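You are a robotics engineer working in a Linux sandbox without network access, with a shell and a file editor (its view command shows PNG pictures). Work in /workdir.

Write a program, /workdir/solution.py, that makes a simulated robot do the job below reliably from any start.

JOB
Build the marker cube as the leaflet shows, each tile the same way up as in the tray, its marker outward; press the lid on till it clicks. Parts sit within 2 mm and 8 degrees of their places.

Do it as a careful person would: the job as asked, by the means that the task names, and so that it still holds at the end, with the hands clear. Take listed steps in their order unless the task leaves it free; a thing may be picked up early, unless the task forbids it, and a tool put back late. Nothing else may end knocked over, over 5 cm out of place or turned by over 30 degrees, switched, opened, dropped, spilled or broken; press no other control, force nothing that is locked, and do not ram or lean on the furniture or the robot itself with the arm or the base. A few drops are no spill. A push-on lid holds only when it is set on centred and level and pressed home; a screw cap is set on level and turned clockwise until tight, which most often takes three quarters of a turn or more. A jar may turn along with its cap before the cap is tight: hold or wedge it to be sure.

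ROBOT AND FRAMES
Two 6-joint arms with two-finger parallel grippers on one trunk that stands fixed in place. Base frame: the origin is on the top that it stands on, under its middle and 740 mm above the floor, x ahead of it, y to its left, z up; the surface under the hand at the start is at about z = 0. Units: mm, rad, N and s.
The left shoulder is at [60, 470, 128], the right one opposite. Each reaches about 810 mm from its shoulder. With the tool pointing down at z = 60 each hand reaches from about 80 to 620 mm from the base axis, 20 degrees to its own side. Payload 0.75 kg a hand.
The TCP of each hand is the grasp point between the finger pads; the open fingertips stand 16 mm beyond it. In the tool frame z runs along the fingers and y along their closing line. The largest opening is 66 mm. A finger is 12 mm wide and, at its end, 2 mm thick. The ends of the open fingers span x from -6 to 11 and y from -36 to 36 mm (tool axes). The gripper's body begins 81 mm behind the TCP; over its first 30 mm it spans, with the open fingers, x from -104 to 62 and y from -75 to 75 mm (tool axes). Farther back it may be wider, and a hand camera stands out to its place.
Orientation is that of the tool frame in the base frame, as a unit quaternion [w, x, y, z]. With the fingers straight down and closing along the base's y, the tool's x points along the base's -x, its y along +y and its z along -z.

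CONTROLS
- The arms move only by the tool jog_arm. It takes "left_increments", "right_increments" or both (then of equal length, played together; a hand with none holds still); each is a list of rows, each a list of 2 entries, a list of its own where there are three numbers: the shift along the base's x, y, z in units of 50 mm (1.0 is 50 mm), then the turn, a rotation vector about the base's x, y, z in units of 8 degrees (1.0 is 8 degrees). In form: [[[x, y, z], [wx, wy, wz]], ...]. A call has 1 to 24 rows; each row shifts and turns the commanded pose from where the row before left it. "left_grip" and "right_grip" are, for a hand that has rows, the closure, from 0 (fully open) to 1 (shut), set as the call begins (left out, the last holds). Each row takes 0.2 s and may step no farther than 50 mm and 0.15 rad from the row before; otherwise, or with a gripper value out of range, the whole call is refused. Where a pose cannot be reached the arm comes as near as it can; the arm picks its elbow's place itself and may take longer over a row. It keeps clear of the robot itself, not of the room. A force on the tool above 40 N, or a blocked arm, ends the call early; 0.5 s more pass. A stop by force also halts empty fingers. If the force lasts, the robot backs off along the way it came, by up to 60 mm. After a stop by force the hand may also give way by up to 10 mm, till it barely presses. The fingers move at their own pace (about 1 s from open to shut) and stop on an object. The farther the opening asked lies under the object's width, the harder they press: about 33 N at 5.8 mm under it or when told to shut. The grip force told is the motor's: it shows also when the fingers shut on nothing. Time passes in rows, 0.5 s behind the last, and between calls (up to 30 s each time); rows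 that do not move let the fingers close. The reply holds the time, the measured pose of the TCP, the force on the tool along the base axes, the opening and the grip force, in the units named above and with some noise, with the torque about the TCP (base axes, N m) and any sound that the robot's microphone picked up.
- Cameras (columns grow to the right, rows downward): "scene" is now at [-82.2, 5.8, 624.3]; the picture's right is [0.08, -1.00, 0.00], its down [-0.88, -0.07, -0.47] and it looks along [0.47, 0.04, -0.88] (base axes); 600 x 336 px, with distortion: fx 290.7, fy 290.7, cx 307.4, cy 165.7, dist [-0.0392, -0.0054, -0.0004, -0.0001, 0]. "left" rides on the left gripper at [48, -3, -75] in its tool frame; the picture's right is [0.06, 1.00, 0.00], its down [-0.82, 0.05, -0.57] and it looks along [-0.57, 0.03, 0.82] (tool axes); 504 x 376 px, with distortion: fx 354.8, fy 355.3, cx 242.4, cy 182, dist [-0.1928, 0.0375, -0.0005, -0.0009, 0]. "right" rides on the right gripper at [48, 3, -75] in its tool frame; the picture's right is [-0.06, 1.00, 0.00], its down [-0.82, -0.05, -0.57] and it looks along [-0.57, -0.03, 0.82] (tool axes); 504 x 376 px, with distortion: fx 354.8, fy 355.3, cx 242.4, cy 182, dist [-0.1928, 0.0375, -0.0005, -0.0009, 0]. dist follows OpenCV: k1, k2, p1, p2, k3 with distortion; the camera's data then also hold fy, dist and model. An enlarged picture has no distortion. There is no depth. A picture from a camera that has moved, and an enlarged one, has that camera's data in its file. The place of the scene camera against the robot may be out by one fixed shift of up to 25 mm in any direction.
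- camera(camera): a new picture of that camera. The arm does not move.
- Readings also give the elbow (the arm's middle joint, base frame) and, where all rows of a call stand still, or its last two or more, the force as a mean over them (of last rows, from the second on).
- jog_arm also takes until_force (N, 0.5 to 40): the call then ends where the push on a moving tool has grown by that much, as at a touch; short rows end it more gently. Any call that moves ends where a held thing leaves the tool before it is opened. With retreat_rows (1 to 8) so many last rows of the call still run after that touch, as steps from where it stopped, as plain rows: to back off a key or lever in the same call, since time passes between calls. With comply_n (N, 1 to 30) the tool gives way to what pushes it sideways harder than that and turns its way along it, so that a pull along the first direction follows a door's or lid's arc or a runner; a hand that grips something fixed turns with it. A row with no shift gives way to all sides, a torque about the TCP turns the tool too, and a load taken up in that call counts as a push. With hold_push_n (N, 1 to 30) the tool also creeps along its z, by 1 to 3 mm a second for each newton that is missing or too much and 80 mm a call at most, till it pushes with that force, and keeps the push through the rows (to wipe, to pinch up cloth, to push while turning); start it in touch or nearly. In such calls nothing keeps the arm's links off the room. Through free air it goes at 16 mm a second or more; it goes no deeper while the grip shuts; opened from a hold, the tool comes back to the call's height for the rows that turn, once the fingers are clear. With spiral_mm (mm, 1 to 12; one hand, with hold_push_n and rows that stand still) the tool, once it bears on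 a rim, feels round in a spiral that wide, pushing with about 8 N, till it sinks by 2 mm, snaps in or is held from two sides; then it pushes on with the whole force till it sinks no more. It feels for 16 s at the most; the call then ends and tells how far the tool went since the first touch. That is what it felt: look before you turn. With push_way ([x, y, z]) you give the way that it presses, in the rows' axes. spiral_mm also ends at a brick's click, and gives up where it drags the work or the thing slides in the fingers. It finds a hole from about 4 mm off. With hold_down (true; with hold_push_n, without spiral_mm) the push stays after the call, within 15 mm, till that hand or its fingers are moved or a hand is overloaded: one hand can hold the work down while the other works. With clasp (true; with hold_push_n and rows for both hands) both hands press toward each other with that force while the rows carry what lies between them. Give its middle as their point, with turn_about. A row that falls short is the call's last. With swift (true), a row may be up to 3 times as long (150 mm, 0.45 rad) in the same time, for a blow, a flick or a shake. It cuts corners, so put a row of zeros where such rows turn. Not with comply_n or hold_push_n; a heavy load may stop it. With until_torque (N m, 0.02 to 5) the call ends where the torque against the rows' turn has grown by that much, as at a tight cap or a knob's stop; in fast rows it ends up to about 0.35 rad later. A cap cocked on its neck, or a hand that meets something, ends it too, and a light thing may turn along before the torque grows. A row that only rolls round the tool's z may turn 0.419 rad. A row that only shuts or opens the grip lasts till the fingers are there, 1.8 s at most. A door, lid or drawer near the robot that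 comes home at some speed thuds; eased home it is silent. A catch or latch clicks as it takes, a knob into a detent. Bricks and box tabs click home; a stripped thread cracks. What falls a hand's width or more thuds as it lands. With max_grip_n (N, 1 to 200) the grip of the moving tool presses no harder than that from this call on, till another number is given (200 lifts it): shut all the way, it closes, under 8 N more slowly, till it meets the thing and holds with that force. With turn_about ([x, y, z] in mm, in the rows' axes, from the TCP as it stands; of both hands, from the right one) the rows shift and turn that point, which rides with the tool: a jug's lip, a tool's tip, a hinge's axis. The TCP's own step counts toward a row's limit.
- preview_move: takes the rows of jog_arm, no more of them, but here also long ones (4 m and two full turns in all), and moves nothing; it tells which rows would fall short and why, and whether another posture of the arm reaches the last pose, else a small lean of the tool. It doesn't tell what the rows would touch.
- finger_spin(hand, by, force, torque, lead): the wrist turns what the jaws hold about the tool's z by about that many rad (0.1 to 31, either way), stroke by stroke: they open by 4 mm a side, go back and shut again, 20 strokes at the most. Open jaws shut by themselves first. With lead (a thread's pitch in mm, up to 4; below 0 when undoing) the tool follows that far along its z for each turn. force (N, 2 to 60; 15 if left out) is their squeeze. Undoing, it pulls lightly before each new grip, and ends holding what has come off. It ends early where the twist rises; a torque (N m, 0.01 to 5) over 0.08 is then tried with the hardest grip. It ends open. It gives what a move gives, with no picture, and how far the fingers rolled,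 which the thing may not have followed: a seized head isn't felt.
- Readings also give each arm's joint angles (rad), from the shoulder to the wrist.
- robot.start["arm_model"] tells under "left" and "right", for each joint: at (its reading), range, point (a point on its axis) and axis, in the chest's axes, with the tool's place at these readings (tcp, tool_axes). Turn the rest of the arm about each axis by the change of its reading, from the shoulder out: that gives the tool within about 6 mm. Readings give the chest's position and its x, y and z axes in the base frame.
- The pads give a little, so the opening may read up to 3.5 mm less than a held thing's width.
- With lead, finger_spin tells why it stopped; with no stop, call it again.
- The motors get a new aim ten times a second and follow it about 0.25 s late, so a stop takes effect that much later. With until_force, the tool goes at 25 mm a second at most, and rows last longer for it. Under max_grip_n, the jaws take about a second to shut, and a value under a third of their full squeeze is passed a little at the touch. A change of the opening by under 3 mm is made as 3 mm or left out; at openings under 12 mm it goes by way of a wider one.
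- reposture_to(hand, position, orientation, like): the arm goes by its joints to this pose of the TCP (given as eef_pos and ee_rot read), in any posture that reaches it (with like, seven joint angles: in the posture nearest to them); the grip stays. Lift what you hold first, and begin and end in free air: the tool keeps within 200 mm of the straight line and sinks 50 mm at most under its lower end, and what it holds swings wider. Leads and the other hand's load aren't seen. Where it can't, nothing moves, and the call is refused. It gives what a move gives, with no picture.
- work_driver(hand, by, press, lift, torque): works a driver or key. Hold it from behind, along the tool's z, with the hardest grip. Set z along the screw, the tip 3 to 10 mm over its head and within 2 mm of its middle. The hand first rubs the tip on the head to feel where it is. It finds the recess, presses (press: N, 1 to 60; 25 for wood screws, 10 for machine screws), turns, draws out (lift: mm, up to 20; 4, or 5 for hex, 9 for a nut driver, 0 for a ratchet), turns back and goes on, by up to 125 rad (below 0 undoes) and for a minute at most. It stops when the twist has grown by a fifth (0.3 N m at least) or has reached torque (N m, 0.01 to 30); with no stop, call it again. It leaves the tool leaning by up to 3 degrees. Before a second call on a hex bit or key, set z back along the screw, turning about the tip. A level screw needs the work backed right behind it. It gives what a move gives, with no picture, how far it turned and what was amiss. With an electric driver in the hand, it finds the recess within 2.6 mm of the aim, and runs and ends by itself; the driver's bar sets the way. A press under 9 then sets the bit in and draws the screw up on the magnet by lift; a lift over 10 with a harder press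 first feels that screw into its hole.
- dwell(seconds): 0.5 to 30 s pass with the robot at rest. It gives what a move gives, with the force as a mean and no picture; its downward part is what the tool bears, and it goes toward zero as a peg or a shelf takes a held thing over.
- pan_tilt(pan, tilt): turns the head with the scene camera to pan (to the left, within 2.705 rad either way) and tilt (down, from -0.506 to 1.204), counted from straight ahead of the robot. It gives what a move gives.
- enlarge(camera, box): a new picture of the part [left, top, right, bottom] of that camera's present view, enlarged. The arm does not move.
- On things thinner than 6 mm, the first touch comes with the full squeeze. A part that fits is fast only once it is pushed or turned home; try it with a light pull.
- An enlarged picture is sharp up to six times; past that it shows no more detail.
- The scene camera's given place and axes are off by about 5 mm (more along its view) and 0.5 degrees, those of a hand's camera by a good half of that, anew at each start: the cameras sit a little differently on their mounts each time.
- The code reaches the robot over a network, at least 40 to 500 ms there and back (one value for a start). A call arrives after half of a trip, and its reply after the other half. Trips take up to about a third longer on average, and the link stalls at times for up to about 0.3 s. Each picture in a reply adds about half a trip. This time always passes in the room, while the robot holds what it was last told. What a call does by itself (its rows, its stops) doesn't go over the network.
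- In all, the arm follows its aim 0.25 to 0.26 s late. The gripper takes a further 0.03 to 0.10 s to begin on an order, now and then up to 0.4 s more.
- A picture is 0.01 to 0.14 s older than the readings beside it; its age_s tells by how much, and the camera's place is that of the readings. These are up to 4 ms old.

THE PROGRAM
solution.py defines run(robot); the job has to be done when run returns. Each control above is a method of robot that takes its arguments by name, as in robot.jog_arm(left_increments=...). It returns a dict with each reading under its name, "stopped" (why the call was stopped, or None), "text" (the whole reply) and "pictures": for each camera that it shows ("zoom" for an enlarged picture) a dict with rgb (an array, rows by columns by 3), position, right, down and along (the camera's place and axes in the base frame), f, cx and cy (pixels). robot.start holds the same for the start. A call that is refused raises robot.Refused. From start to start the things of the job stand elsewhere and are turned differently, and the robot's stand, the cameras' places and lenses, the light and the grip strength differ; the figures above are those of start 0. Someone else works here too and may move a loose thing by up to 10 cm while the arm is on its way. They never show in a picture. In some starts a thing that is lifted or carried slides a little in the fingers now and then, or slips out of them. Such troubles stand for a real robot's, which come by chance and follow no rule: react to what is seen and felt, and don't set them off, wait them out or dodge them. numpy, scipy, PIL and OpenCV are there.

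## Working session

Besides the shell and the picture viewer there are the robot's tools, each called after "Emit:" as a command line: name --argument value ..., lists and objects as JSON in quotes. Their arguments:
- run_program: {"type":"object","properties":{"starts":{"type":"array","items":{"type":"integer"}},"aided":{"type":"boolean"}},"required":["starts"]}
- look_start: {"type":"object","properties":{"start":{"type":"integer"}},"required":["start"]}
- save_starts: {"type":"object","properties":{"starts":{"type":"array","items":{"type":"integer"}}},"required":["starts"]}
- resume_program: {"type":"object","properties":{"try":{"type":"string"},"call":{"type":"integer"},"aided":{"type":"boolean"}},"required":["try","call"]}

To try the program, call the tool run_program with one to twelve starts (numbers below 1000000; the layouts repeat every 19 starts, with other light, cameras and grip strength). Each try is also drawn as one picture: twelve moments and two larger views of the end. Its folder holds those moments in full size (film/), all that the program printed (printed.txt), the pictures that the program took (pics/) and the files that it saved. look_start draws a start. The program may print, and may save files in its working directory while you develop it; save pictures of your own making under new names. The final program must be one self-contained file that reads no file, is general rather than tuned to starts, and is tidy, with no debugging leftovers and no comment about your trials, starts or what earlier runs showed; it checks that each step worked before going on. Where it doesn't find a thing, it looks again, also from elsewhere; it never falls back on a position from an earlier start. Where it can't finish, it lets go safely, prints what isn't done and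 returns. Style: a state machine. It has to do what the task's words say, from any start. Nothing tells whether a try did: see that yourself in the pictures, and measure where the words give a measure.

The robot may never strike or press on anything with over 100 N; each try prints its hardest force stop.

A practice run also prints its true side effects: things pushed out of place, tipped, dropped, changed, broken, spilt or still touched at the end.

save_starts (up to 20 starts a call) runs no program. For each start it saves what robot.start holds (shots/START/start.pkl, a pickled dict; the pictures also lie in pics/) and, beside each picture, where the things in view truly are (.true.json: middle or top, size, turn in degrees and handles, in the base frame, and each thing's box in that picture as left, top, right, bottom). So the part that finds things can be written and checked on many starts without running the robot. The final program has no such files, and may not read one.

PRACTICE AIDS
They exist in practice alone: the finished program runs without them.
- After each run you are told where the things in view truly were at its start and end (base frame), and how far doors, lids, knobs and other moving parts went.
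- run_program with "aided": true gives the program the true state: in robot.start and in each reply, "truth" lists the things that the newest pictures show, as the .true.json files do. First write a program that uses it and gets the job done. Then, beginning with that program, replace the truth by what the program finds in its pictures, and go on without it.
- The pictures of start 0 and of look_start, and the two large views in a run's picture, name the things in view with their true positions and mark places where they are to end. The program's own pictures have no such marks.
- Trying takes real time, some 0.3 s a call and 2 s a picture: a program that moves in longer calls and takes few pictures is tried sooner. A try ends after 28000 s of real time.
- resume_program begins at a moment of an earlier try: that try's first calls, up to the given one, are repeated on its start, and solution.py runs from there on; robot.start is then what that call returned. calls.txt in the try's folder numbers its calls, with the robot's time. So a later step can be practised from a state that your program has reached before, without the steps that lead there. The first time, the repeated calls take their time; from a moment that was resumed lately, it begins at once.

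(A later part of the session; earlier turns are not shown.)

```bash
cd /workdir; cat src/30_arm.py
```

```text
# ---------------------------------------------------------------------------------------------
# Arms
# ---------------------------------------------------------------------------------------------

JOINTS = [0, 1, 3, 4, 5, 6]
JOINT_PLAY = np.array([2.5, 15.0, 6.5, 3.0, 3.5, 2.5]) / 1000    # half the dead band of each joint
FULL_OPENING = 66.0


class Setback(Exception):
    """A step did not work out; the text says how."""


class Link:
    """The line to the robot. It keeps the newest readings and notes a click."""

    def __init__(self, robot):
        self.robot = robot
        self.readings = robot.start
        self.clicked = False

    def call(self, control, **arguments):
        reply = getattr(self.robot, control)(**arguments)
        if "left_eef_pos" in reply:
            self.readings = reply
        self.clicked |= any(sound in str(reply.get("heard")) for sound in ("snap", "click"))
        return reply


class Chain:
    """The kinematics of one arm."""

    def __init__(self, model, chest):
        self.zero = np.array(model["at"])[JOINTS]
        self.limits = np.array(model["range"])[JOINTS]
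        self.points = np.array(model["point"])[JOINTS] + chest
        self.axes = unit(np.array(model["axis"])[JOINTS])
        self.tool = pose(nearest_rotation(model["tool_axes"]), np.array(model["tcp"]) + chest)

    def forward(self, q, point=(0, 0, 0)):
        """The tool's pose, and the Jacobian of a point on the tool."""
        R, p = np.eye(3), np.zeros(3)
        axes, pivots = np.empty((6, 3)), np.empty((6, 3))
        for i in range(6):
            axes[i], pivots[i] = R @ self.axes[i], R @ self.points[i] + p
            R = R @ rotation(self.axes[i] * (q[i] - self.zero[i]))
            p = pivots[i] - R @ self.points[i]
        T = pose(R, p) @ self.tool
        return T, np.hstack([np.cross(axes, apply(T, point) - pivots), axes]).T

    def solve(self, goal, seed):
        """The joint angles near the seed that reach the goal, or None."""
        q = np.array(seed, float)
        for _ in range(40):
            T, jacobian = self.forward(q)
            error = np.r_[goal[:3, 3] - T[:3, 3], rotation_vector(goal @ inverse(T))]
            step = np.linalg.lstsq(jacobian, error, rcond=None)[0]
            q += step * min(1.0, 0.4 / max(abs(step).max(), 1e-9))
            if abs(step).max() < 1e-5:
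                return q
        return None

    def posture(self, goal):
        """The elbow-up joint angles for a pose, or None where a joint would pass its limit."""
        offset = goal[:2, 3] - self.points[0, :2]
        start = self.tool[:2, 3] - self.points[0, :2]
        swivel = np.arctan2(start[0] * offset[1] - start[1] * offset[0], start @ offset)
        seed = np.array([self.zero[0] + swivel * self.axes[0, 2], 0.2, 1.7, 0.0, 1.3, 0.0])
        T = self.forward(seed)[0]
        seed[5] = np.sign(self.forward(seed)[1][3:, 5] @ T[:3, 2]) * rotation_vector(
            inverse(T) @ swing(goal[:3, 2], T[:3, 2]) @ goal)[2]
        q = self.solve(goal, seed)
        if q is None:
            return None
        q[5] = (q[5] + np.pi) % (2 * np.pi) - np.pi
        return q if self.slack(q) > 0.03 else None

    def slack(self, q):
        return min((q - self.limits[:, 0]).min(), (self.limits[:, 1] - q).min())


class Arm:
    """Moves one arm. Its joints stick and sag, so each is commanded somewhat beyond its goal."""

    def __init__(self, link, side):
        self.link, self.side = link, side
        self.chain = Chain(link.readings["arm_model"][side], np.array(link.readings["chest position"]))
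        self.bias = np.array([1.0, -12.0, -2.0, 0.0, -2.0, 1.0]) / 1000
        self.heading = np.zeros(6)
        self.misreading = np.zeros(6)
        self.rebase()

    def read(self, name):
        return self.link.readings[f"{self.side}_{name}"]

    @property
    def read_pose(self):
        w, x, y, z = self.read("ee_rot")
        return pose(Rotation.from_quat([x, y, z, w]).as_matrix(), self.read("eef_pos"))

    @property
    def joints(self):
        """Taken from the tool's pose, which reads more finely than the joints do."""
        coarse = np.array(self.read("joint angles"))[JOINTS]
        fine = self.chain.solve(self.read_pose, coarse)
        return (coarse if fine is None else fine) + self.misreading

    @property
    def tool(self):
        return self.chain.forward(self.joints)[0]

    @property
    def opening(self):
        return self.read("gripper_width")

    def rebase(self):
        self.command = self.joints
        self.commanded_pose = self.read_pose

    def level(self, T):
        """Corrects the wrist's readings so that a thing seen at T stands upright. Returns its new pose."""
        before, jacobian = self.chain.forward(self.joints)
        step = np.linalg.solve(jacobian[3:, 3:], rotation_vector(swing(T[:3, 2], UP)))
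        self.misreading[3:] += step
        self.command[3:] += step
        return self.tool @ inverse(before) @ T

    def rows(self, commands):
        """The jog rows that lead through these joint commands, and the pose they end at."""
        rows, last = [], self.commanded_pose
        for command in commands:
            T = self.chain.forward(command - self.misreading)[0]
            parts = int(max(np.linalg.norm(row_between(last, T), axis=1) / [0.98, 1.06])) + 1
            rows += [row_between(last, T, parts)] * parts
            last = T
        return rows, last

    def send(self, commands, rest=0, **options):
        """Plays joint commands."""
        rows, self.commanded_pose = self.rows(commands)
        self.command = commands[-1].copy()
        rows += [[[0, 0, 0], [0, 0, 0]]] * rest
        for first in range(0, len(rows), 24):
            reply = self.link.call("jog_arm", **{f"{self.side}_increments": rows[first:first + 24]}, **options)
            if reply["stopped"] or any("out of reach" in key for key in reply):
                self.rebase()
                raise Setback(reply["stopped"] or "a pose was out of reach")

    def line(self, start, goal, pace):
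        """Joint angles along a straight, eased move; the wrist turns the way that its limits allow."""
        end = self.chain.posture(goal)
        if end is None:
            return None
        origin, jacobian = self.chain.forward(start)
        spin = sum((end - start)[i] * np.sign(jacobian[5, i]) for i in (0, 5))
        tip = rotation_vector(pose(rotation(-spin * UP)) @ goal @ inverse(origin))
        move = goal[:3, 3] - origin[:3, 3]
        length = max(np.linalg.norm(move) / pace, (abs(spin) + np.linalg.norm(tip)) / 0.135)
        count = int(length) + 1 + 2 * (length > 1.5)
        speeds = np.minimum(np.minimum(np.arange(count), np.arange(count)[::-1]) * 0.35 + 0.3, 1)
        path = [start]
        for t in np.cumsum(speeds) / speeds.sum():
            R = rotation(t * spin * UP) @ rotation(t * tip) @ origin[:3, :3]
            q = self.chain.solve(pose(R, origin[:3, 3] + t * move), path[-1])
            if q is None or self.chain.slack(q) < min(0.02, self.chain.slack(start) - 0.01):
                return None
            path.append(q)
        return path[1:]

    def legs(self, goals, pace):
        """One line of joint angles for each goal, or None."""
        legs = [[self.joints]]
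        for goal in goals:
            legs.append(self.line(legs[-1][-1], goal, pace))
            if legs[-1] is None:
                return None
        return legs[1:]

    def can_travel(self, *goals):
        """Asks the robot whether the arm would stay clear of its body on the way through the goals."""
        legs = self.legs(goals, 60)
        if legs is None:
            return False
        rows, last = [], self.commanded_pose
        for leg in legs:
            for q in leg[::-1][::8][::-1]:
                T = self.chain.forward(q - self.misreading)[0]
                rows.append(row_between(last, T))
                last = T
        return "fall short" not in self.link.call("preview_move", **{f"{self.side}_increments": rows[:24]})["text"]

    def travel(self, *goals, pace=35.0, onward=False, **options):
        """Goes through the goals in straight lines, and learns from where it ends.

        Onward, it keeps the trim that the joints have now.
        """
        legs = self.legs(goals, pace)
        if legs is None:
            raise Setback("a pose was beyond the joints' limits")
        commands = []
        first = last = self.joints
        bias = self.command - first - JOINT_PLAY * self.heading if onward else self.bias
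        for q in itertools.chain(*legs):
            self.heading = np.where(abs(q - last) > 0.001, np.sign(q - last), self.heading)
            commands.append(q + bias + JOINT_PLAY * self.heading)
            last = q
        self.send(commands, rest=1, **options)
        if not onward:
            self.bias += (abs(last - first) > 0.02) * np.clip(0.6 * (last - self.joints), -0.01, 0.01)

    def synchronise(self, goal):
        """Makes the commanded pose a known one, by naming it outright."""
        x, y, z, w = Rotation.from_matrix(goal[:3, :3]).as_quat()
        self.link.call("reposture_to", hand=self.side, position=list(goal[:3, 3]), orientation=[w, x, y, z])
        self.commanded_pose, self.command = goal, self.chain.solve(goal, self.joints)

    def nudge(self, step, rows=1):
        """Turns some joints by small angles; the others are eased back from the edge of their play."""
        heading = np.sign(step)
        start = self.command + JOINT_PLAY * (heading - self.heading) * np.where(heading, 1, 0.6)
        self.heading = np.where(heading, heading, 0.4 * self.heading)
        self.send(np.linspace(start + step / rows, start + step, rows), rest=1)

    def settle(self, goal, point, across=1.0, gap=0.0, degrees=1.5, tries=6):
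        """Trims the pose until a stroke of the shoulder alone, by about the gap, takes a point to its goal."""
        tolerance = np.array([across, across, max(1.2, gap - 1.5), *np.radians([degrees, degrees, degrees / 2])])
        for _ in range(tries):
            tool, jacobian = self.chain.forward(self.joints, point)
            shear = np.eye(6)
            shear[:2, 2] = -jacobian[:2, 1] / jacobian[2, 1]
            miss = shear @ np.r_[apply(goal, point) - apply(tool, point), rotation_vector(goal @ inverse(tool))]
            miss = (miss + gap * np.eye(6)[2]) / tolerance
            level, square = np.linalg.norm(miss[3:5]) < 1, abs(miss[5]) < 1
            if np.linalg.norm(miss[:2]) < 1 and abs(miss[2]) < 1 and level and square:
                return
            joints = [0, 1, 2] + [3, 4] * (not level) + [5] * (not square or not level)
            self.nudge(0.8 * fewest_joints(shear @ jacobian / tolerance[:, None], miss, joints))

    def stroke(self, goal, point):
        """Lowers a point to its goal's height by the shoulder alone, which adds no scatter sideways."""
        tool, jacobian = self.chain.forward(self.joints, point)
        self.nudge(np.eye(6)[1] * (apply(goal, point) - apply(tool, point))[2] / jacobian[2, 1], rows=3)

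    def push(self, forces):
        """Presses along the fingers with one force after the other, till there is a click; then backs off."""
        above = shift(z=20) @ self.read_pose
        for force in forces:
            rows = {f"{self.side}_increments": [[[0, 0, 0], [0, 0, 0]]] * 8}
            if self.link.call("jog_arm", **rows, hold_push_n=force)["stopped"] or self.link.clicked:
                break
        self.link.call("jog_arm", **{f"{self.side}_increments": [[[0, 0, 0.3], [0, 0, 0]]] * 3})
        self.synchronise(above)

    def grip(self, opening, **options):
        self.send([self.command], **self.closure(opening), **options)

    def closure(self, opening):
        return {f"{self.side}_grip": float(np.clip(1 - opening / FULL_OPENING, 0, 1))}


def row_between(start, end, parts=1):
    move, twist = end[:3, 3] - start[:3, 3], rotation_vector(end @ inverse(start))
    return [list(move / parts / 50), list(np.degrees(twist) / parts / 8)]


def fewest_joints(jacobian, error, joints):
    """A joint step that removes a scaled error; every joint that moves adds scatter, so few do."""
    best, best_cost = None, np.inf
    for count in range(1, len(joints) + 1):
        for chosen in map(list, itertools.combinations(joints, count)):
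            step = np.zeros(6)
            step[chosen] = np.linalg.lstsq(jacobian[:, chosen], error, rcond=None)[0]
            cost = np.sum((error - jacobian @ step) ** 2) + 0.25 * count
            if cost < best_cost:
                best, best_cost = step, cost
    return best


class Hand(Arm):
    """An arm with its camera."""

    def __init__(self, link, side):
        super().__init__(link, side)
        self.lens = link.readings["pictures"][side]
        self.mount = inverse(self.read_pose) @ View(self.lens).pose
        self.offset = None    # from where the head sees a thing to where this hand finds it

    def own(self, T):
        """Where this hand finds a thing that the head sees at T."""
        return T if self.offset is None else shift(*self.offset) @ T

    def calibrate(self, picture):
        """Finds how the camera truly sits on the hand, from where it sees the open fingers."""
        view, fingers = View(picture, self.mount), Fingers(self.opening)
        seen, quality = fit(view, fingers, search(view, fingers, [np.eye(4)], 9)[0], (3, 0.1), 1.0)
        if quality > 0.8:
            self.mount = inverse(seen) @ self.mount
        return quality > 0.8

    def look(self, points=None):
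        """A new picture, enlarged round the points if there are any."""
        tool = self.tool
        if points is None:
            picture = self.link.call("camera", camera=self.side)["pictures"][self.side]
        else:
            wide = View(self.lens, tool @ self.mount)
            box = box_round(wide.project(points), wide.size, 22, 0.3)
            picture = self.link.call("enlarge", camera=self.side, box=box)["pictures"]["zoom"]
        return View(picture, tool @ self.mount, [(Fingers(self.opening), tool)])


class Head:
    """The scene camera."""

    def __init__(self, link):
        self.link, self.aim, self.wide = link, None, None

    def turn_to(self, pan, tilt):
        if self.aim != (pan, tilt):
            self.link.call("pan_tilt", pan=pan, tilt=tilt)
            self.aim, self.wide = (pan, tilt), View(self.link.call("camera", camera="scene")["pictures"]["scene"])

    def look(self, points):
        box = box_round(self.wide.project(points), self.wide.size, 6, 0.17)
        return View(self.link.call("enlarge", camera="scene", box=box)["pictures"]["zoom"])


def box_round(pixels, size, margin, least):
    """A box of the picture's own shape round some pixels, inside the picture."""
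    low, high = pixels.min(axis=0) - margin, pixels.max(axis=0) + margin
    extent = size * np.clip(((high - low) / size).max(), least, 0.95)
    corner = np.clip((low + high - extent) / 2, 0, size - extent)
    return [int(v) for v in (*corner, *(corner + extent))]
```

```bash
cd /workdir; cat src/35_parts.py
```

```text
# ---------------------------------------------------------------------------------------------
# The parts. A place is a part's pose in the frame, whose -y side is the front of the cube.
# A grasp is the tool's pose in the part.
# ---------------------------------------------------------------------------------------------

FRAME = Frame()
MAT = Colour(175, 28, 0.17)
HOLDER = Block(box_corners((-23, -5, 0), (23, 5, 7)))
ROBOT_FEET = [box_corners((-150, -50, 0), (45, 50, 1)), box_corners((-100, 350, 0), (190, 600, 60)),
              box_corners((-100, -600, 0), (190, -350, 60))]
TABLE = Block(box_corners((-2000, -2000, -500), (2000, 2000, 0)))
LID_MARKER = np.array([[0, 1, 1, 1, 0],    # seen from above, with the front at the bottom
                       [1, 0, 0, 0, 1],
                       [0, 0, 1, 0, 1],
                       [1, 1, 0, 1, 1],
                       [0, 1, 0, 0, 0]], bool)


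def fingertips_at(point, yaw=0, pitch=0):
    """The tool's pose with its fingertips at a point, from above or pitched about the closing line."""
    return shift(*point) @ turn("z", yaw) @ turn("y", pitch) @ DOWN @ shift(*-Fingers.TIP)


def tool_yaw(tool):
    """The yaw of a tool, told from its closing line, whatever its pitch."""
    return yaw_of(tool @ turn("z", 90)) - 90


class Part:
    """What the parts share. Entry is the height of a part's origin where it first meets the frame."""
    CLICKS = False

    def __init__(self, name, colour, shape, place):
        self.name, self.colour, self.shape, self.place = name, colour, shape, place

    def places(self, grasp):
        return [self.place]

    def outline(self, T):
        """The corners that span what can be seen of the part where it rests."""
        return self.shape.corners

    def covers(self, T):
        return []

    def top(self):
        """Points on the part's top that have its colour."""
        return self.shape.corners[self.shape.corners[:, 2] > 0] * [0.86, 0.86, 1]

    def shows_colour(self, view, points, blockers=()):
        points = points[view.sees(points, blockers)]
        return self.colour.matches(view.colours(points)).mean() if len(points) else 0.0


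class RingPart(Part):
    WIDTH, SQUEEZE, ENTRY, PLAY = 26, 18, Frame.PIN_TOP, 0.8
    PRESS_OPENING, PUSHES = 14, (6,)

    def __init__(self, name, colour, colour_key, height, level):
        super().__init__(name, colour, Ring(height, colour_key), shift(z=level))

    def attitudes(self):
        return [shift(z=2)]

    def grasps(self):
        return [(fingertips_at((0, 0, 2.5), yaw), 0) for yaw in range(0, 360, 15)]

    def places(self, grasp):
        """The fingers have to pass between the posts."""
        return [self.place @ turn("z", yaw - tool_yaw(grasp)) for yaw in (0, 90, 180, 270)]

    def identify(self, view, T):
        return T

    def release_height(self, grasp):
        return max(26, self.place[2, 3] + 2)


class TilePart(Part):
    WIDTH, SQUEEZE, ENTRY, PLAY = 39, 25, Frame.HEIGHT, 0.5
    PRESS_OPENING, PUSHES = 14, (6,)

    def __init__(self, name, colour, colour_key, side):
        shape = Plate((-19.5, -2, 0), (19.5, 2, 44), 1.2, colour_key, shift(0, -2.28, 22.5) @ turn("x", 90), 2.96, 2.6)
        super().__init__(name, colour, shape, turn("z", 90 * side) @ shift(0, -Frame.SLOT, Frame.BASE))

    def attitudes(self):
        return [shift(z=4) @ turn("z", yaw) for yaw in range(0, 360, 10)]

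    def outline(self, T):
        return box_corners((-19.5, -2, 7 * T[2, 2]), (19.5, 2, 44))

    def covers(self, T):
        return [(HOLDER, T)] if T[2, 2] > 0.9 else []

    def grasps(self):
        """By the side edges, best with the camera before the marker."""
        return [(fingertips_at((0, 0, 27), 90), 0), (fingertips_at((0, 0, 27), -90), 3)]

    def top(self):
        return np.linspace((-14, 0, 44), (14, 0, 44), 9)

    def identify(self, view, T):
        """Accepts the pose if the side that it turns to the camera is plain or marked as it should be."""
        marked = apply(inverse(T), view.eye)[1] < 0
        middle = self.shape.cells() * [0.8, 1 if marked else -1, 1]
        return T if (self.shows_colour(view, apply(T, middle)) < 0.6) == marked else None

    def release_height(self, grasp):
        return max(self.place[2, 3], Frame.HEIGHT + 2 - apply(grasp, gripper_skin(self.WIDTH))[:, 2].min())


class LidPart(Part):
    WIDTH, SQUEEZE, ENTRY, PLAY = 56, 25, Frame.HEIGHT + 7.5, 0.5
    PRESS_OPENING, PUSHES, CLICKS = 0, (13, 17, 22, 29), True

    def __init__(self, name, colour, colour_key):
        shape = Plate((-28, -28, 0), (28, 28, 6), 1.2, colour_key, shift(z=6.2), 4.34, 3.9)
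        super().__init__(name, colour, shape, shift(z=Frame.HEIGHT))

    def attitudes(self):
        return [shift(z=10) @ turn("z", yaw) for yaw in range(0, 90, 6)]

    def grasps(self):
        """Off the middle, so that the camera looks past the lid onto the frame."""
        return [(turn("z", yaw) @ fingertips_at((-13, 0, z)), cost)
                for yaw in (0, 90, 180, 270) for z, cost in ((-2, 0), (1.5, 1))]

    def identify(self, view, T):
        for yaw in (0, 90, 180, 270):
            cells = read_marker(view, self.shape, T @ turn("z", yaw))
            if cells is not None and np.count_nonzero(cells != LID_MARKER) <= 2:
                return T @ turn("z", yaw)
        return None

    def release_height(self, grasp):
        return self.place[2, 3]


def leaflet_steps():
    """The parts in the leaflet's order, each with its colour and its step in RGB against the surroundings."""
    return [RingPart("brass ballast", Colour(39, 12, 0.5), (1, 0.5, -1.5), height=14, level=6),
            RingPart("rubber damper", Colour(10, 10, 0.5), (1, -1, 0), height=9, level=20),
            RingPart("motion sensor", Colour(268, 26, 0.25), (0.3, -1, 0.7), height=10, level=29),
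            TilePart("red tile", Colour(4, 12, 0.5), (1, -1, 0), side=0),
            TilePart("green tile", Colour(125, 27, 0.3), (-0.5, 1, -0.7), side=1),
            TilePart("yellow tile", Colour(44, 11, 0.5), (0.5, 0.5, -1), side=2),
            TilePart("orange tile", Colour(22, 9, 0.5), (1, -0.3, -0.7), side=3),
            LidPart("lid", Colour(221, 15, 0.4), (-1, -0.3, 1.3))]


# ---------------------------------------------------------------------------------------------
# Finding things
# ---------------------------------------------------------------------------------------------

def beyond_mat(view):
    """The pixels above the mat's first appearance in their column: the leaflet and the raised arms."""
    mat = MAT.matches(view.rgb).astype(np.uint8)
    return np.cumsum(cv2.morphologyEx(mat, cv2.MORPH_OPEN, np.ones((5, 3), np.uint8)), axis=0) == 0


def find_leaflet(view):
    """The leaflet as an obstacle that leans away from the robot."""
    sheets = patches(beyond_mat(view) & (view.rgb.min(axis=2) > 0.7 * np.median(view.rgb.max(axis=2))), 500)
    if not sheets:
        return []
    foot = view.at_height(max(sheets, key=cv2.contourArea)[:, 0], 0)
    return [(Block(np.vstack([foot, foot + [170, 0, 260]])), np.eye(4))]


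def covered_by(view, points, margin=0):
    """The pixels within the points' outline, grown by a margin of pixels."""
    outline = cv2.convexHull(view.project(points).clip(-5000, 5000).astype(np.int32))
    mask = cv2.fillConvexPoly(np.zeros(view.rgb.shape[:2], np.uint8), outline, 1)
    return cv2.polylines(mask, [outline], True, 1, 2 * int(margin) + 1) > 0


def dark_spots(view, area, count):
    """Where the picture is darkest over about the frame's size, as points at half its height."""
    shade = view.rgb.max(axis=2).astype(np.float32)
    darkness = np.clip(1.5 - 2 * shade / np.median(shade), 0, 1) * area
    size = 56 * view.scale(view.at_height(view.size / 2, 25))
    darkness = cv2.GaussianBlur(darkness, (0, 0), 0.3 * size)
    spots = []
    while len(spots) < count and darkness.max() > 0.1:
        pixel = cv2.minMaxLoc(darkness)[3]
        spots.append(view.at_height(pixel, 25))
        cv2.circle(darkness, pixel, int(0.8 * size), 0, -1)
    return spots


def on_table(view, T, point, height):
    """The pose moved along the line of sight, till a point of it is at a height."""
    point = apply(T, point)
    return shift(*view.at_height(view.project(point), height) - point) @ T


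def best_frame(view, cube, guesses, reach, blockers=()):
    """The frame's pose and quality, from several guesses."""
    return track(view, cube, search(view, cube, guesses, reach, blockers)[0], 8, 4, blockers)


def sightings(view, part, attitudes, area=True):
    """Poses that explain the patches of a part's colour, as (score, pose), the best first."""
    mask = part.colour.matches(view.rgb) & area
    found = []
    for patch in patches(mask, 60 * view.scale(view.at_height(view.size / 2, 0)) ** 2):
        inside = cv2.fillConvexPoly(np.zeros(mask.shape, np.uint8), patch.astype(np.int32), 1) > 0
        purity = part.colour.matches(view.rgb[inside & mask], strictness=2).mean()
        for attitude in attitudes:
            T, overlap = lay_on_patch(view, part.outline(attitude), attitude, patch)
            found.append((overlap + 0.15 * (purity - 1), T))
    return sorted(found, key=lambda item: -item[0])


def recognise(view, part, attitudes, near, within):
    """The pose of a part that rests near a point, or None."""
    best, best_quality = None, 0.55
    close = [(score, T) for score, T in sightings(view, part, attitudes)
             if score > 0.45 and np.linalg.norm((apply(T, part.shape.centre) - near)[:2]) < within]
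    for score, guess in close[:5]:
        T, quality = track(view, part.shape, guess, 8, 6, part.covers(guess))
        T = part.identify(view, T)
        if T is not None and quality * score ** 0.25 > best_quality:
            best, best_quality = T, quality * score ** 0.25
    return best


def sharp_edges(view, part, T):
    """Where the picture has sharp edges (0 to 1), but for those of a part at T."""
    scale = view.scale(T[:3, 3])
    shade = np.log(view.rgb.astype(np.float32) + 20)
    fine, coarse = (cv2.GaussianBlur(shade, (0, 0), k * max(0.7, 0.35 * scale)) for k in (1, 2))
    own = covered_by(view, apply(T, part.shape.corners), 2.5 * scale)
    return np.clip(abs(fine - coarse).max(axis=2) / 0.04 - 0.5, 0, 1) * ~own


def clutter(view, edges, tool, part):
    """How much lies where the open fingers will come down, from 0 to 1."""
    reach = np.arange(part.WIDTH / 2 + 1, finger_gap(part) / 2 + 6)
    points = apply(tool, list(itertools.product(np.arange(-4, 12), np.r_[reach, -reach], (8, 12, 16))))
    pixels = view.project(points[view.sees(points)]).astype(int)
    return np.percentile(edges[pixels[:, 1], pixels[:, 0]], 96) if len(pixels) > 50 else 0.5


def finger_gap(part):
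    return min(part.WIDTH + 14, FULL_OPENING)
```

```bash
cd /workdir; cat src/40_job.py; cat dev/trace.py dev/rs.py dev/brief.py dev/mk.sh
```

```text
# ---------------------------------------------------------------------------------------------
# The job
# ---------------------------------------------------------------------------------------------

class State(enum.Enum):
    PREPARE = enum.auto()        # calibrate the hand cameras, clear the head's view
    SURVEY = enum.auto()         # find the frame and the next part, choose a hand and a grasp
    SIGHT_FRAME = enum.auto()    # tie that hand's readings to the head's view
    APPROACH = enum.auto()       # bring the open fingers over the part
    GRASP = enum.auto()          # take it and lift it
    CARRY = enum.auto()          # bring it over the frame
    ENGAGE = enum.auto()         # start it onto the pin, into its slots or into the frame's top
    RELEASE = enum.auto()        # lower it and let go
    INSPECT = enum.auto()        # see whether it sits at its place
    PRESS = enum.auto()          # push it home
    RECOVER = enum.auto()        # get clear after a setback
    FINISH = enum.auto()         # let go, park and report
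    DONE = enum.auto()


WORK_AREA = box_corners((-10, -330, 0), (350, 350, 1))
CARRY_HEIGHT = 66.0     # of the lowest point of the fingers and their load
MAST_CLEARANCE = 150.0  # this far ahead, the gripper can turn freely
MOST_SETBACKS = 8       # for one part


def park_pose(hand):
    return shift(200, 300 if hand.side == "left" else -300, 230) @ DOWN


def route(start, goal, load=()):
    """The poses that lead up from the start, across in front of the mast and down to the goal."""
    def raised(T):
        lowest = apply(T, np.vstack([gripper_skin(0), *load]))[:, 2].min()
        return shift(z=max(0, CARRY_HEIGHT - lowest)) @ T

    def ahead(T):
        return T if short else shift(x=max(0, MAST_CLEARANCE - T[0, 3])) @ T

    short = np.linalg.norm((goal - start)[:2, 3]) < 50 and np.linalg.norm(rotation_vector(goal @ inverse(start))) < 0.35
    poses = [start, raised(start), ahead(raised(start)), ahead(raised(goal)), raised(goal), goal]
    return [T for T, before in zip(poses[1:], poses) if not np.allclose(T, before)]


class Job:
    def __init__(self, robot):
        self.link = Link(robot)
        self.head = Head(self.link)
        self.hands = [Hand(self.link, side) for side in ("left", "right")]
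        self.to_do, self.fitted = leaflet_steps(), []
        self.state, self.setbacks = State.PREPARE, 0
        self.obstacles = []
        self.hand = None        # the hand at work
        self.overview = None    # the frame's pose as the head sees it
        self.frame = None       # the frame's pose as the hand at work finds it
        self.source = None      # the part's pose where it rests
        self.grasp_pose = None  # the tool's pose in the part
        self.place = None       # the part's place in the frame

    def run(self):
        while self.state is not State.DONE:
            try:
                self.state = getattr(self, self.state.name.lower())()
            except (Setback, self.link.robot.Refused) as setback:
                print(f"{self.state.name.lower()}: {setback}")
                self.setbacks += 1
                self.state = State.RECOVER if self.setbacks < MOST_SETBACKS else State.FINISH

    @property
    def part(self):
        return self.to_do[0]

    @property
    def cube(self):
        return Cube(FRAME, [(part.shape, part.place) for part in self.fitted])

    @property
    def holding(self):
        hand = self.hand
        return hand is not None and hand.read("gripper_force") > 4 and hand.opening > 2

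    def goal(self, height):
        """The tool's pose that puts the held part over its place, with its origin at this height."""
        return self.frame @ shift(z=height - self.place[2, 3]) @ self.place @ self.grasp_pose

    def load(self):
        return [apply(inverse(self.grasp_pose), self.part.shape.corners)] if self.holding else []

    def go(self, goal, **options):
        self.hand.travel(*route(self.hand.tool, goal, self.load()), **options)

    def park(self):
        if self.hand is not None:
            self.go(park_pose(self.hand))

    def let_go(self):
        self.hand.grip(min(max(self.hand.opening + 11, 20), FULL_OPENING), rest=2)

    # States

    def prepare(self):
        for hand in self.hands:
            calibrated = hand.calibrate(self.link.robot.start["pictures"][hand.side])
            hand.travel(shift(200, hand.tool[1, 3], 230) @ DOWN, park_pose(hand), onward=True)
            hand.synchronise(park_pose(hand))
            if not calibrated:
                hand.calibrate(self.link.call("camera", camera=hand.side)["pictures"][hand.side])
        return State.SURVEY

    def survey(self):
        self.park()
        self.head.turn_to(0, 1.2)
        view = self.head.look(WORK_AREA)
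        area = ~beyond_mat(view) & ~np.any([covered_by(view, foot) for foot in ROBOT_FEET], axis=0)
        self.overview = self.find_frame(view, area)
        area &= ~covered_by(view, apply(self.overview, 1.1 * FRAME.corners))
        seen = [(part, sightings(view, part, part.attitudes(), area)) for part in self.to_do]
        self.obstacles = [(Block(FRAME.corners), self.overview), *find_leaflet(view)]
        self.obstacles += [(part.shape, found[0][1]) for part, found in seen[1:] if found]
        if self.holding:
            self.plan([(0, self.hand, self.grasp_pose, self.hand.tool)])
            return State.CARRY
        if not seen[0][1]:
            raise Setback(f"the {self.part.name} is not to be seen")
        rough = seen[0][1][0][1]
        centre = apply(rough, self.part.shape.centre)
        view = self.head.look(centre + box_corners((-50, -50, 0), (50, 50, 1)))
        T = recognise(view, self.part, self.part.attitudes(), centre, 20)
        if T is None:
            raise Setback(f"the {self.part.name} is not to be recognised")
        self.source = on_table(view, T, self.part.shape.centre, centre[2])
        self.plan(self.grasps(view, T, self.hands))
        return State.SIGHT_FRAME if self.hand.offset is None else State.APPROACH

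    def find_frame(self, view, area):
        """The frame's front is the side that faces the robot at first, however it is turned later."""
        front, found = -90 if self.overview is None else yaw_of(self.overview), []
        for spot in dark_spots(view, area, 3):
            guesses = [shift(*spot[:2]) @ turn("z", front + yaw) for yaw in range(-42, 45, 6)]
            T, quality = best_frame(view, self.cube, guesses, 20)
            if view.sees(apply(T, FRAME.corners)).all():
                found.append((quality, on_table(view, T, FRAME.centre, FRAME.centre[2])))
                if quality > 0.58:
                    break
        quality, T = max(found, key=lambda item: item[0], default=(0, None))
        if quality < 0.45:
            raise Setback("the frame is not to be seen")
        return shift(*T[:2, 3]) @ turn("z", yaw_of(T))

    def grasps(self, view, seen, hands):
        """The ways to take the part that is seen in a picture, as (cost, hand, grasp, tool pose)."""
        part, edges = self.part, sharp_edges(view, self.part, seen)
        for grasp, cost in part.grasps():
            tool = self.source @ grasp
            skin = apply(tool, gripper_skin(finger_gap(part)))
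            cost += max(0, 8 - clearance(skin, self.obstacles)) + 4 * clutter(view, edges, seen @ grasp, part)
            cost += angle_between(tool[:3, 0], DOWN[:3, 0]) / 120
            for hand in hands:
                stretch = max(0, np.linalg.norm(tool[:2, 3] - hand.chain.points[0, :2]) - 450)
                yield cost + stretch / 40 + (hand.offset is None) / 4, hand, grasp, hand.own(tool)

    def plan(self, grasps):
        """Chooses the hand, the grasp and the place."""
        part, options = self.part, []
        for cost, hand, grasp, tool in grasps:
            for place in part.places(grasp):
                goal = hand.own(self.overview @ shift(z=part.ENTRY - place[2, 3]) @ place @ grasp)
                options.append((cost + angle_between(goal[:3, 0], DOWN[:3, 0]) / 120, hand, grasp, place, tool, goal))
        for _, hand, grasp, place, tool, goal in sorted(options, key=lambda option: option[0]):
            postures = [hand.chain.posture(T) for T in (tool, goal)]
            if all(q is not None and hand.chain.slack(q) > 0.12 for q in postures) \
                    and hand.can_travel(*route(hand.tool, tool), *route(tool, goal)):
                self.hand, self.grasp_pose, self.place = hand, grasp, place
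                return
        raise Setback(f"no hand can bring the {part.name} to its place")

    def sight_frame(self):
        hand = self.hand
        self.go(shift(self.overview[0, 3] + 10, self.overview[1, 3], 105) @ DOWN, **hand.closure(FULL_OPENING))
        self.frame = self.overview
        self.locate_frame(hand.look(), 30)
        view = hand.look(apply(self.frame, FRAME.corners))
        self.frame = hand.level(self.track_frame(view, 4))
        hand.offset = self.frame[:3, 3] - self.overview[:3, 3]
        return State.APPROACH

    def locate_frame(self, view, spread, blockers=()):
        guesses = [shift(x, y, z) @ self.frame for x, y in itertools.product((-spread, 0, spread), repeat=2) for z in (-6, 0, 6)]
        T, quality = best_frame(view, self.cube, guesses, 0.7 * spread, blockers)
        if quality < 0.55:
            raise Setback("the frame is not where it was")
        self.frame = T

    def track_frame(self, view, reach, blockers=()):
        T, quality = track(view, self.cube, self.frame, reach, 2, blockers)
        if quality < 0.55:
            raise Setback("the frame is not where it was")
        return T

    def approach(self):
        hand, part = self.hand, self.part
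        T = hand.own(self.source)
        self.go(T @ self.grasp_pose @ shift(15, 0, -60), **hand.closure(finger_gap(part)))
        view, centre = hand.look(), apply(T, part.shape.centre)
        found = recognise(view, part, [T], centre, 20)
        if found is None:
            found = recognise(view, part, part.attitudes(), centre, 60)
            if found is None:
                hand.offset = None
                raise Setback(f"the {part.name} is not where it was")
            self.source = shift(*-hand.offset) @ found
            self.plan(self.grasps(view, found, [hand]))
            self.go(found @ self.grasp_pose @ shift(z=-45))
        hand.travel(found @ self.grasp_pose @ shift(z=-22))
        view = hand.look(apply(found, part.shape.corners))
        self.source, quality = track(view, part.shape, found, 6, 3, part.covers(found))
        if quality < 0.6:
            raise Setback(f"the {part.name} is not where it was")
        return State.GRASP

    def grasp(self):
        hand, part = self.hand, self.part
        goal = self.source @ self.grasp_pose
        hand.travel(shift(z=1.5) @ goal, pace=12)
        hand.settle(goal, Fingers.TIP)
        self.grasp_pose = inverse(self.source) @ hand.tool
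        hand.grip(0, max_grip_n=part.SQUEEZE, rest=3)
        if not self.holding or not -5 < hand.opening - part.WIDTH < 3:
            self.let_go()
            raise Setback(f"the fingers missed the {part.name}")
        hand.travel(shift(*12 * self.source[:3, 2]) @ hand.tool, pace=10)
        return State.CARRY

    def carry(self):
        hand = self.hand
        self.frame = hand.own(self.overview)
        self.go(self.goal(self.part.ENTRY + 18))
        view = hand.look()
        T = self.track_load(view)
        self.locate_frame(view, 10, [(self.part.shape, T)])
        hand.offset = self.frame[:3, 3] - self.overview[:3, 3]
        return State.ENGAGE

    def track_load(self, view, blockers=()):
        """Sees how the part sits in the fingers now, and returns its pose."""
        guess, fits = self.hand.tool @ inverse(self.grasp_pose), []
        for reach, degrees in ((2.5, 2), (8, 20)):
            fits.append(track(view, self.part.shape, guess, reach, degrees, blockers, self.hand.tool[:3, 1]))
            if fits[-1][1] > 0.78:
                break
        T, quality = max(fits, key=lambda item: item[1])
        if quality < 0.55:
            raise Setback(f"the {self.part.name} is not in the fingers as it was")
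        self.grasp_pose = inverse(T) @ self.hand.tool
        return T

    def measure(self):
        """Looks at the held part and the frame; returns the part's pose in the frame."""
        held = apply(self.hand.tool @ inverse(self.grasp_pose), self.part.shape.corners)
        view = self.hand.look(np.vstack([held, apply(self.frame, FRAME.corners)]))
        T = self.track_load(view, [(FRAME, self.frame)])
        self.frame = self.track_frame(view, 3, [(self.part.shape, T)])
        return inverse(self.frame) @ T

    def engage(self):
        hand, part = self.hand, self.part
        for _ in range(8):
            hand.travel(self.goal(part.ENTRY + 5), pace=10)
            self.measure()
            foot = inverse(self.grasp_pose)[:3, 3]
            hand.settle(self.goal(part.ENTRY), foot, part.PLAY, gap=4, tries=12)
            for _ in range(2):
                hand.stroke(self.goal(part.ENTRY - 6), foot)
                depth = part.ENTRY - self.measure()[2, 3]
                if depth > 2.5:
                    return State.RELEASE
                if -1 < depth < 0.4:
                    break
        raise Setback(f"the {part.name} does not go in")

    def release(self):
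        self.hand.travel(self.goal(self.part.release_height(self.grasp_pose)), pace=7, onward=True)
        self.measure()
        self.let_go()
        return State.INSPECT

    def inspect(self):
        hand, part = self.hand, self.part
        self.go(self.frame @ shift(z=CARRY_HEIGHT + 6) @ self.over_place(), pace=15)
        view = hand.look(apply(self.frame, FRAME.corners))
        self.frame = self.track_frame(view, 10, [(part.shape, self.frame @ self.place)])
        seat, others = self.frame @ self.place, [(FRAME, self.frame)]
        for height in np.arange(0, part.ENTRY - self.place[2, 3], 3):
            T, quality = fit(view, part.shape, shift(z=height) @ seat, ((0.1, 0.1, 3), 1), 1.8, others)
            if quality > 0.7 and part.shows_colour(view, apply(T, part.top())) > 0.5:
                break
        else:
            raise Setback(f"the {part.name} is not in the frame")
        error = inverse(seat) @ T
        if np.linalg.norm(error[:2, 3]) > 2.5 or angle_between(error[:3, 2], UP) > 8:
            raise Setback(f"the {part.name} sits askew")
        if not self.link.clicked if part.CLICKS else error[2, 3] > 2.2:
            self.source = T
            return State.PRESS
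        self.fitted.append(self.to_do.pop(0))
        self.setbacks, self.link.clicked = 0, False
        return State.SURVEY if self.to_do else State.FINISH

    def over_place(self):
        """The tool's pose in the frame, upright with the fingertips on the floor under the grasp."""
        tool = self.place @ self.grasp_pose
        return fingertips_at((*apply(tool, Fingers.TIP)[:2], 0), tool_yaw(tool))

    def press(self):
        hand, part = self.hand, self.part
        top = apply(self.source, part.top().mean(axis=0))
        goal = fingertips_at(top, tool_yaw(self.frame @ self.over_place()))
        hand.grip(part.PRESS_OPENING, rest=3)
        hand.travel(shift(z=4) @ goal, pace=10)
        hand.settle(goal, Fingers.TIP, 1.5, gap=4, degrees=3)
        hand.push(part.PUSHES)
        hand.grip(finger_gap(part), rest=3)
        self.setbacks += 1
        return State.INSPECT if self.setbacks < MOST_SETBACKS or self.link.clicked else State.FINISH

    def recover(self):
        if self.hand is not None:
            self.hand.travel(shift(z=10) @ self.hand.tool, pace=10)
            if not self.holding:
                self.let_go()
        return State.SURVEY

    def finish(self):
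        try:
            if self.holding:
                self.go(shift(z=2) @ self.source @ self.grasp_pose)
                self.let_go()
            self.park()
        except (Setback, self.link.robot.Refused) as setback:
            print(f"finish: {setback}")
        print("not fitted: " + ", ".join(part.name for part in self.to_do) if self.to_do else "the cube is built")
        return State.DONE


def run(robot):
    Job(robot).run()


# ---- dev trace ----
import pickle, time, sys
np.set_printoptions(suppress=True,precision=2,linewidth=220)
LOG=[]; JOB=[None]
_call=Link.call
def _traced(self,control,**k):
    r=_call(self,control,**k)
    LOG.append(dict(name=control,args=k,reply=r,last={a:b for a,b in self.readings.items() if a!='pictures'},tracks=[]))
    extra=[l for l in r['text'].split('\n') if not l.startswith(('left','right','chest','head','clock','taken','every row'))and 'times; it has' not in l or 'reach,' in l or 'short' in l]
    if r.get('stopped') or extra: print('   [%d %s]'%(len(LOG),control),r.get('stopped'),str(extra)[:400])
    return r
Link.call=_traced
class _P(pickle.Pickler):
    def persistent_id(self,o):
        if type(o).__name__ in('Ring','Plate','Frame','Fingers','Block','Cube'):
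            if type(o).__name__=='Frame': return ('Frame',None)
            for part in ALLP:
                if part.shape is o: return ('part',part.name)
            return (type(o).__name__,dict(o.__dict__))
ALLP=[]
_steps=leaflet_steps
def leaflet_steps():
    ALLP[:]=_steps(); return list(ALLP)
def save_log(robot):
    with open('log.pkl','wb') as f: _P(f).dump(dict(start=robot.start,log=LOG,snaps=SNAPS))
def desc(T): return '%s yaw %.1f tilt %s'%(T[:3,3].round(2),yaw_of(T),np.degrees(np.cross(UP,T[:3,2]))[:2].round(1))
_track=track
def track(view,shape,guess,reach,degrees,blockers=(),axis=UP):
    T,q=_track(view,shape,guess,reach,degrees,blockers,axis)
    LOG[-1]['tracks'].append(dict(shape=shape,T=T,q=q,guess=guess,reach=reach,degrees=degrees,blockers=list(blockers),axis=axis,pose=view.pose,vb=view.blockers,by=sys._getframe(1).f_code.co_name))
    by=sys._getframe(1).f_code.co_name
    if by in('approach',) or by in('track_load','track_frame') and q<0.7: print('      %d %s %s q %.2f %s'%(len(LOG),sys._getframe(1).f_code.co_name,type(shape).__name__,q,desc(T)))
    return T,q
_fit=fit
def fit(view,shape,guess,spread,reach,blockers=()):
    T,q=_fit(view,shape,guess,spread,reach,blockers)
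    if sys._getframe(1).f_code.co_name=='inspect':
        LOG[-1]['tracks'].append(dict(shape=shape,T=T,q=q,guess=guess,reach=reach,degrees=0,blockers=list(blockers),pose=view.pose,vb=view.blockers,by='inspect'))
        print('      %d INSPECTED q %.2f colour %.2f %s'%(len(LOG),q,JOB[0].part.shows_colour(view,apply(T,JOB[0].part.top())),desc(inverse(JOB[0].frame@JOB[0].place)@T)))
    return T,q
SNAPS={}
def _plain(o,top=False):
    if isinstance(o,Link): return ('@link',)
    if isinstance(o,Part): return ('@part',o.name)
    if isinstance(o,State): return ('@state',o.name)
    if isinstance(o,Hand) and not top: return ('@hand',o.side)
    if isinstance(o,np.ndarray): return ('@img',o.shape) if o.ndim==3 and o.dtype==np.uint8 else o.copy()
    if isinstance(o,dict): return {k:({} if k=='gradients' else _plain(v)) for k,v in o.items()}
    if isinstance(o,(list,tuple)): return type(o)(_plain(v) for v in o)
    if hasattr(o,'__dict__') and type(o).__name__ in globals(): return ('@obj',type(o).__name__,_plain(o.__dict__))
    return o
def _snapshot(job): return dict(job=_plain(job.__dict__),hands=[_plain(h.__dict__) for h in job.hands],readings=_plain({k:v for k,v in job.link.readings.items() if k!='pictures'}))
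def restore(robot,snap):
    link=Link(robot); parts={p.name:p for p in leaflet_steps()}; hands={s:object.__new__(Hand) for s in('left','right')}
    if 'left_eef_pos' not in robot.start: link.readings=snap['readings']
    def back(o):
        if isinstance(o,tuple) and o and isinstance(o[0],str) and o[0][:1]=='@':
            if o[0]=='@obj':
                x=object.__new__(globals()[o[1]]); x.__dict__.update(back(o[2])); return x
            return {'@link':lambda:link,'@part':lambda:parts[o[1]],'@state':lambda:State[o[1]],'@hand':lambda:hands[o[1]],'@img':lambda:np.zeros(o[1],np.uint8)}[o[0]]()
        if isinstance(o,dict): return {k:back(v) for k,v in o.items()}
        if isinstance(o,(list,tuple)): return type(o)(back(v) for v in o)
        return o
    for h in snap['hands']: hands[h['side']].__dict__.update(back(h))
    job=object.__new__(Job); job.__dict__.update(back(snap['job']))
    for k,v in DEFAULTS.items(): job.__dict__.setdefault(k,v)
    LOG.extend(dict(name='skipped',args={},reply={},tracks=[]) for _ in range(snap['n']))
    return job
DEFAULTS={}
def _wrap(name):
    f=getattr(Job,name)
    def g(self,*a,**k):
        JOB[0]=self
        if name.upper() in State.__members__: SNAPS[len(LOG)]=dict(_snapshot(self),n=len(LOG)); print('%d %s %s t=%.0f'%(len(LOG),name.upper(),self.to_do[0].name if self.to_do else '',self.link.readings['clock']))
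        r=f(self,*a,**k)
        if name=='measure': print('   %d in frame'%len(LOG),desc(inverse(self.place)@r),'z %.2f'%r[2,3],'F',self.hand.read('wrist_force'),'tip',apply(self.grasp_pose,Fingers.TIP))
        if name=='plan' and self.source is not None: print('   plan',self.hand.side,'source',desc(self.source),'tool yaw %.0f'%yaw_of(self.source@self.grasp_pose@DOWN),'tip',apply(self.grasp_pose,Fingers.TIP),'place yaw %.0f'%yaw_of(self.overview@self.place@self.grasp_pose@DOWN))
        return r
    setattr(Job,name,g)
for _n in [s.name.lower() for s in State if s is not State.DONE]+['measure','plan']:
    if hasattr(Job,_n): _wrap(_n)
_settle=Arm.settle
def _s(self,goal,point,*a,**k):
    n=len(LOG); _settle(self,goal,point,*a,**k); print('   settle',len(LOG)-n,'left',apply(self.tool,point)-apply(goal,point))
Arm.settle=_s
_send=Arm.send
def _sd(self,commands,*a,**k):
    _send(self,commands,*a,**k); LOG[-1]['cmd']=self.command-self.misreading
Arm.send=_sd
def _show(name):
    f=globals()[name]
    def g(*a,**k):
        n=len(LOG[-1]['tracks']); r=f(*a,**k); qs=[round(t['q'],2) for t in LOG[-1]['tracks'][n:]]
        if name=='recognise' or r[1]>0.5: print('      %d %s'%(len(LOG),name),qs,None if r is None else desc(r[0] if isinstance(r,tuple) else r))
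        return r
    globals()[name]=g
_show('recognise'); _show('best_frame')
_run=run
def run(robot):
    try:
        if 'RESUME' in globals():
            import base64,zlib
            job=restore(robot,pickle.loads(zlib.decompress(base64.b64decode(RESUME))))
            globals().get('experiment',Job.run)(job)
        else: _run(robot)
    finally: save_log(robot)
"""rs.py RUN CALL [experiment]: builds solution.py that resumes from the snapshot at that call"""
import sys,os,base64,zlib
sys.path.insert(0,'/workdir/dev')
from dv import *
D=load(sys.argv[1]); n=int(sys.argv[2]); snap=D['snaps'][n]
os.system('/workdir/dev/mk.sh '+' '.join(sys.argv[3:]))
open('/workdir/solution.py','a').write('\nRESUME=%r\n'%base64.b64encode(zlib.compress(pickle.dumps(snap))).decode())
print('resume at',n,snap['job']['state'],snap['job']['to_do'][:1])
"""brief.py RUNPREFIX: condensed printed.txt"""
import sys,glob,re
for d in sorted(glob.glob('/workdir/runs/%s*'%sys.argv[1]),key=lambda p:int(p.split('start')[-1])):
    print('=====',d.split('/')[-1]); prev=0
    for l in open(d+'/printed.txt'):
        l=l.rstrip()
        if 'preview_move' in l: prev+=1; continue
        m=re.search(r'settle (\d+)',l)
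        keep=re.match(r'[a-zA-Z]',l) or l.startswith('   [') or ' track_' in l or 'RECOVER' in l or (m and int(m.group(1))>6) or 'Traceback' in l
        if l.startswith('   plan'): keep=len(sys.argv)>2 or prev; l='   plan(%d refused) '%prev+re.sub(r'tilt \[.*?\]','',l[8:]); prev=0
        if 'SURVEY' in l and len(sys.argv)>2: keep=True
        m=re.search(r'INSPECTED q (\S+) colour (\S+) \[(.*?)\]',l)
        if m:
            e=[float(v) for v in m.group(3).split()]; keep=float(m.group(1))<0.8 or float(m.group(2))<0.9 or max(abs(e[0]),abs(e[1]))>1.2 or e[2]>1.5
        if keep: print(l[:170])
#!/bin/bash
cd /workdir; cat src/*.py dev/trace.py ${1:+dev/$1.py} > solution.py; python -c "import solution"
```

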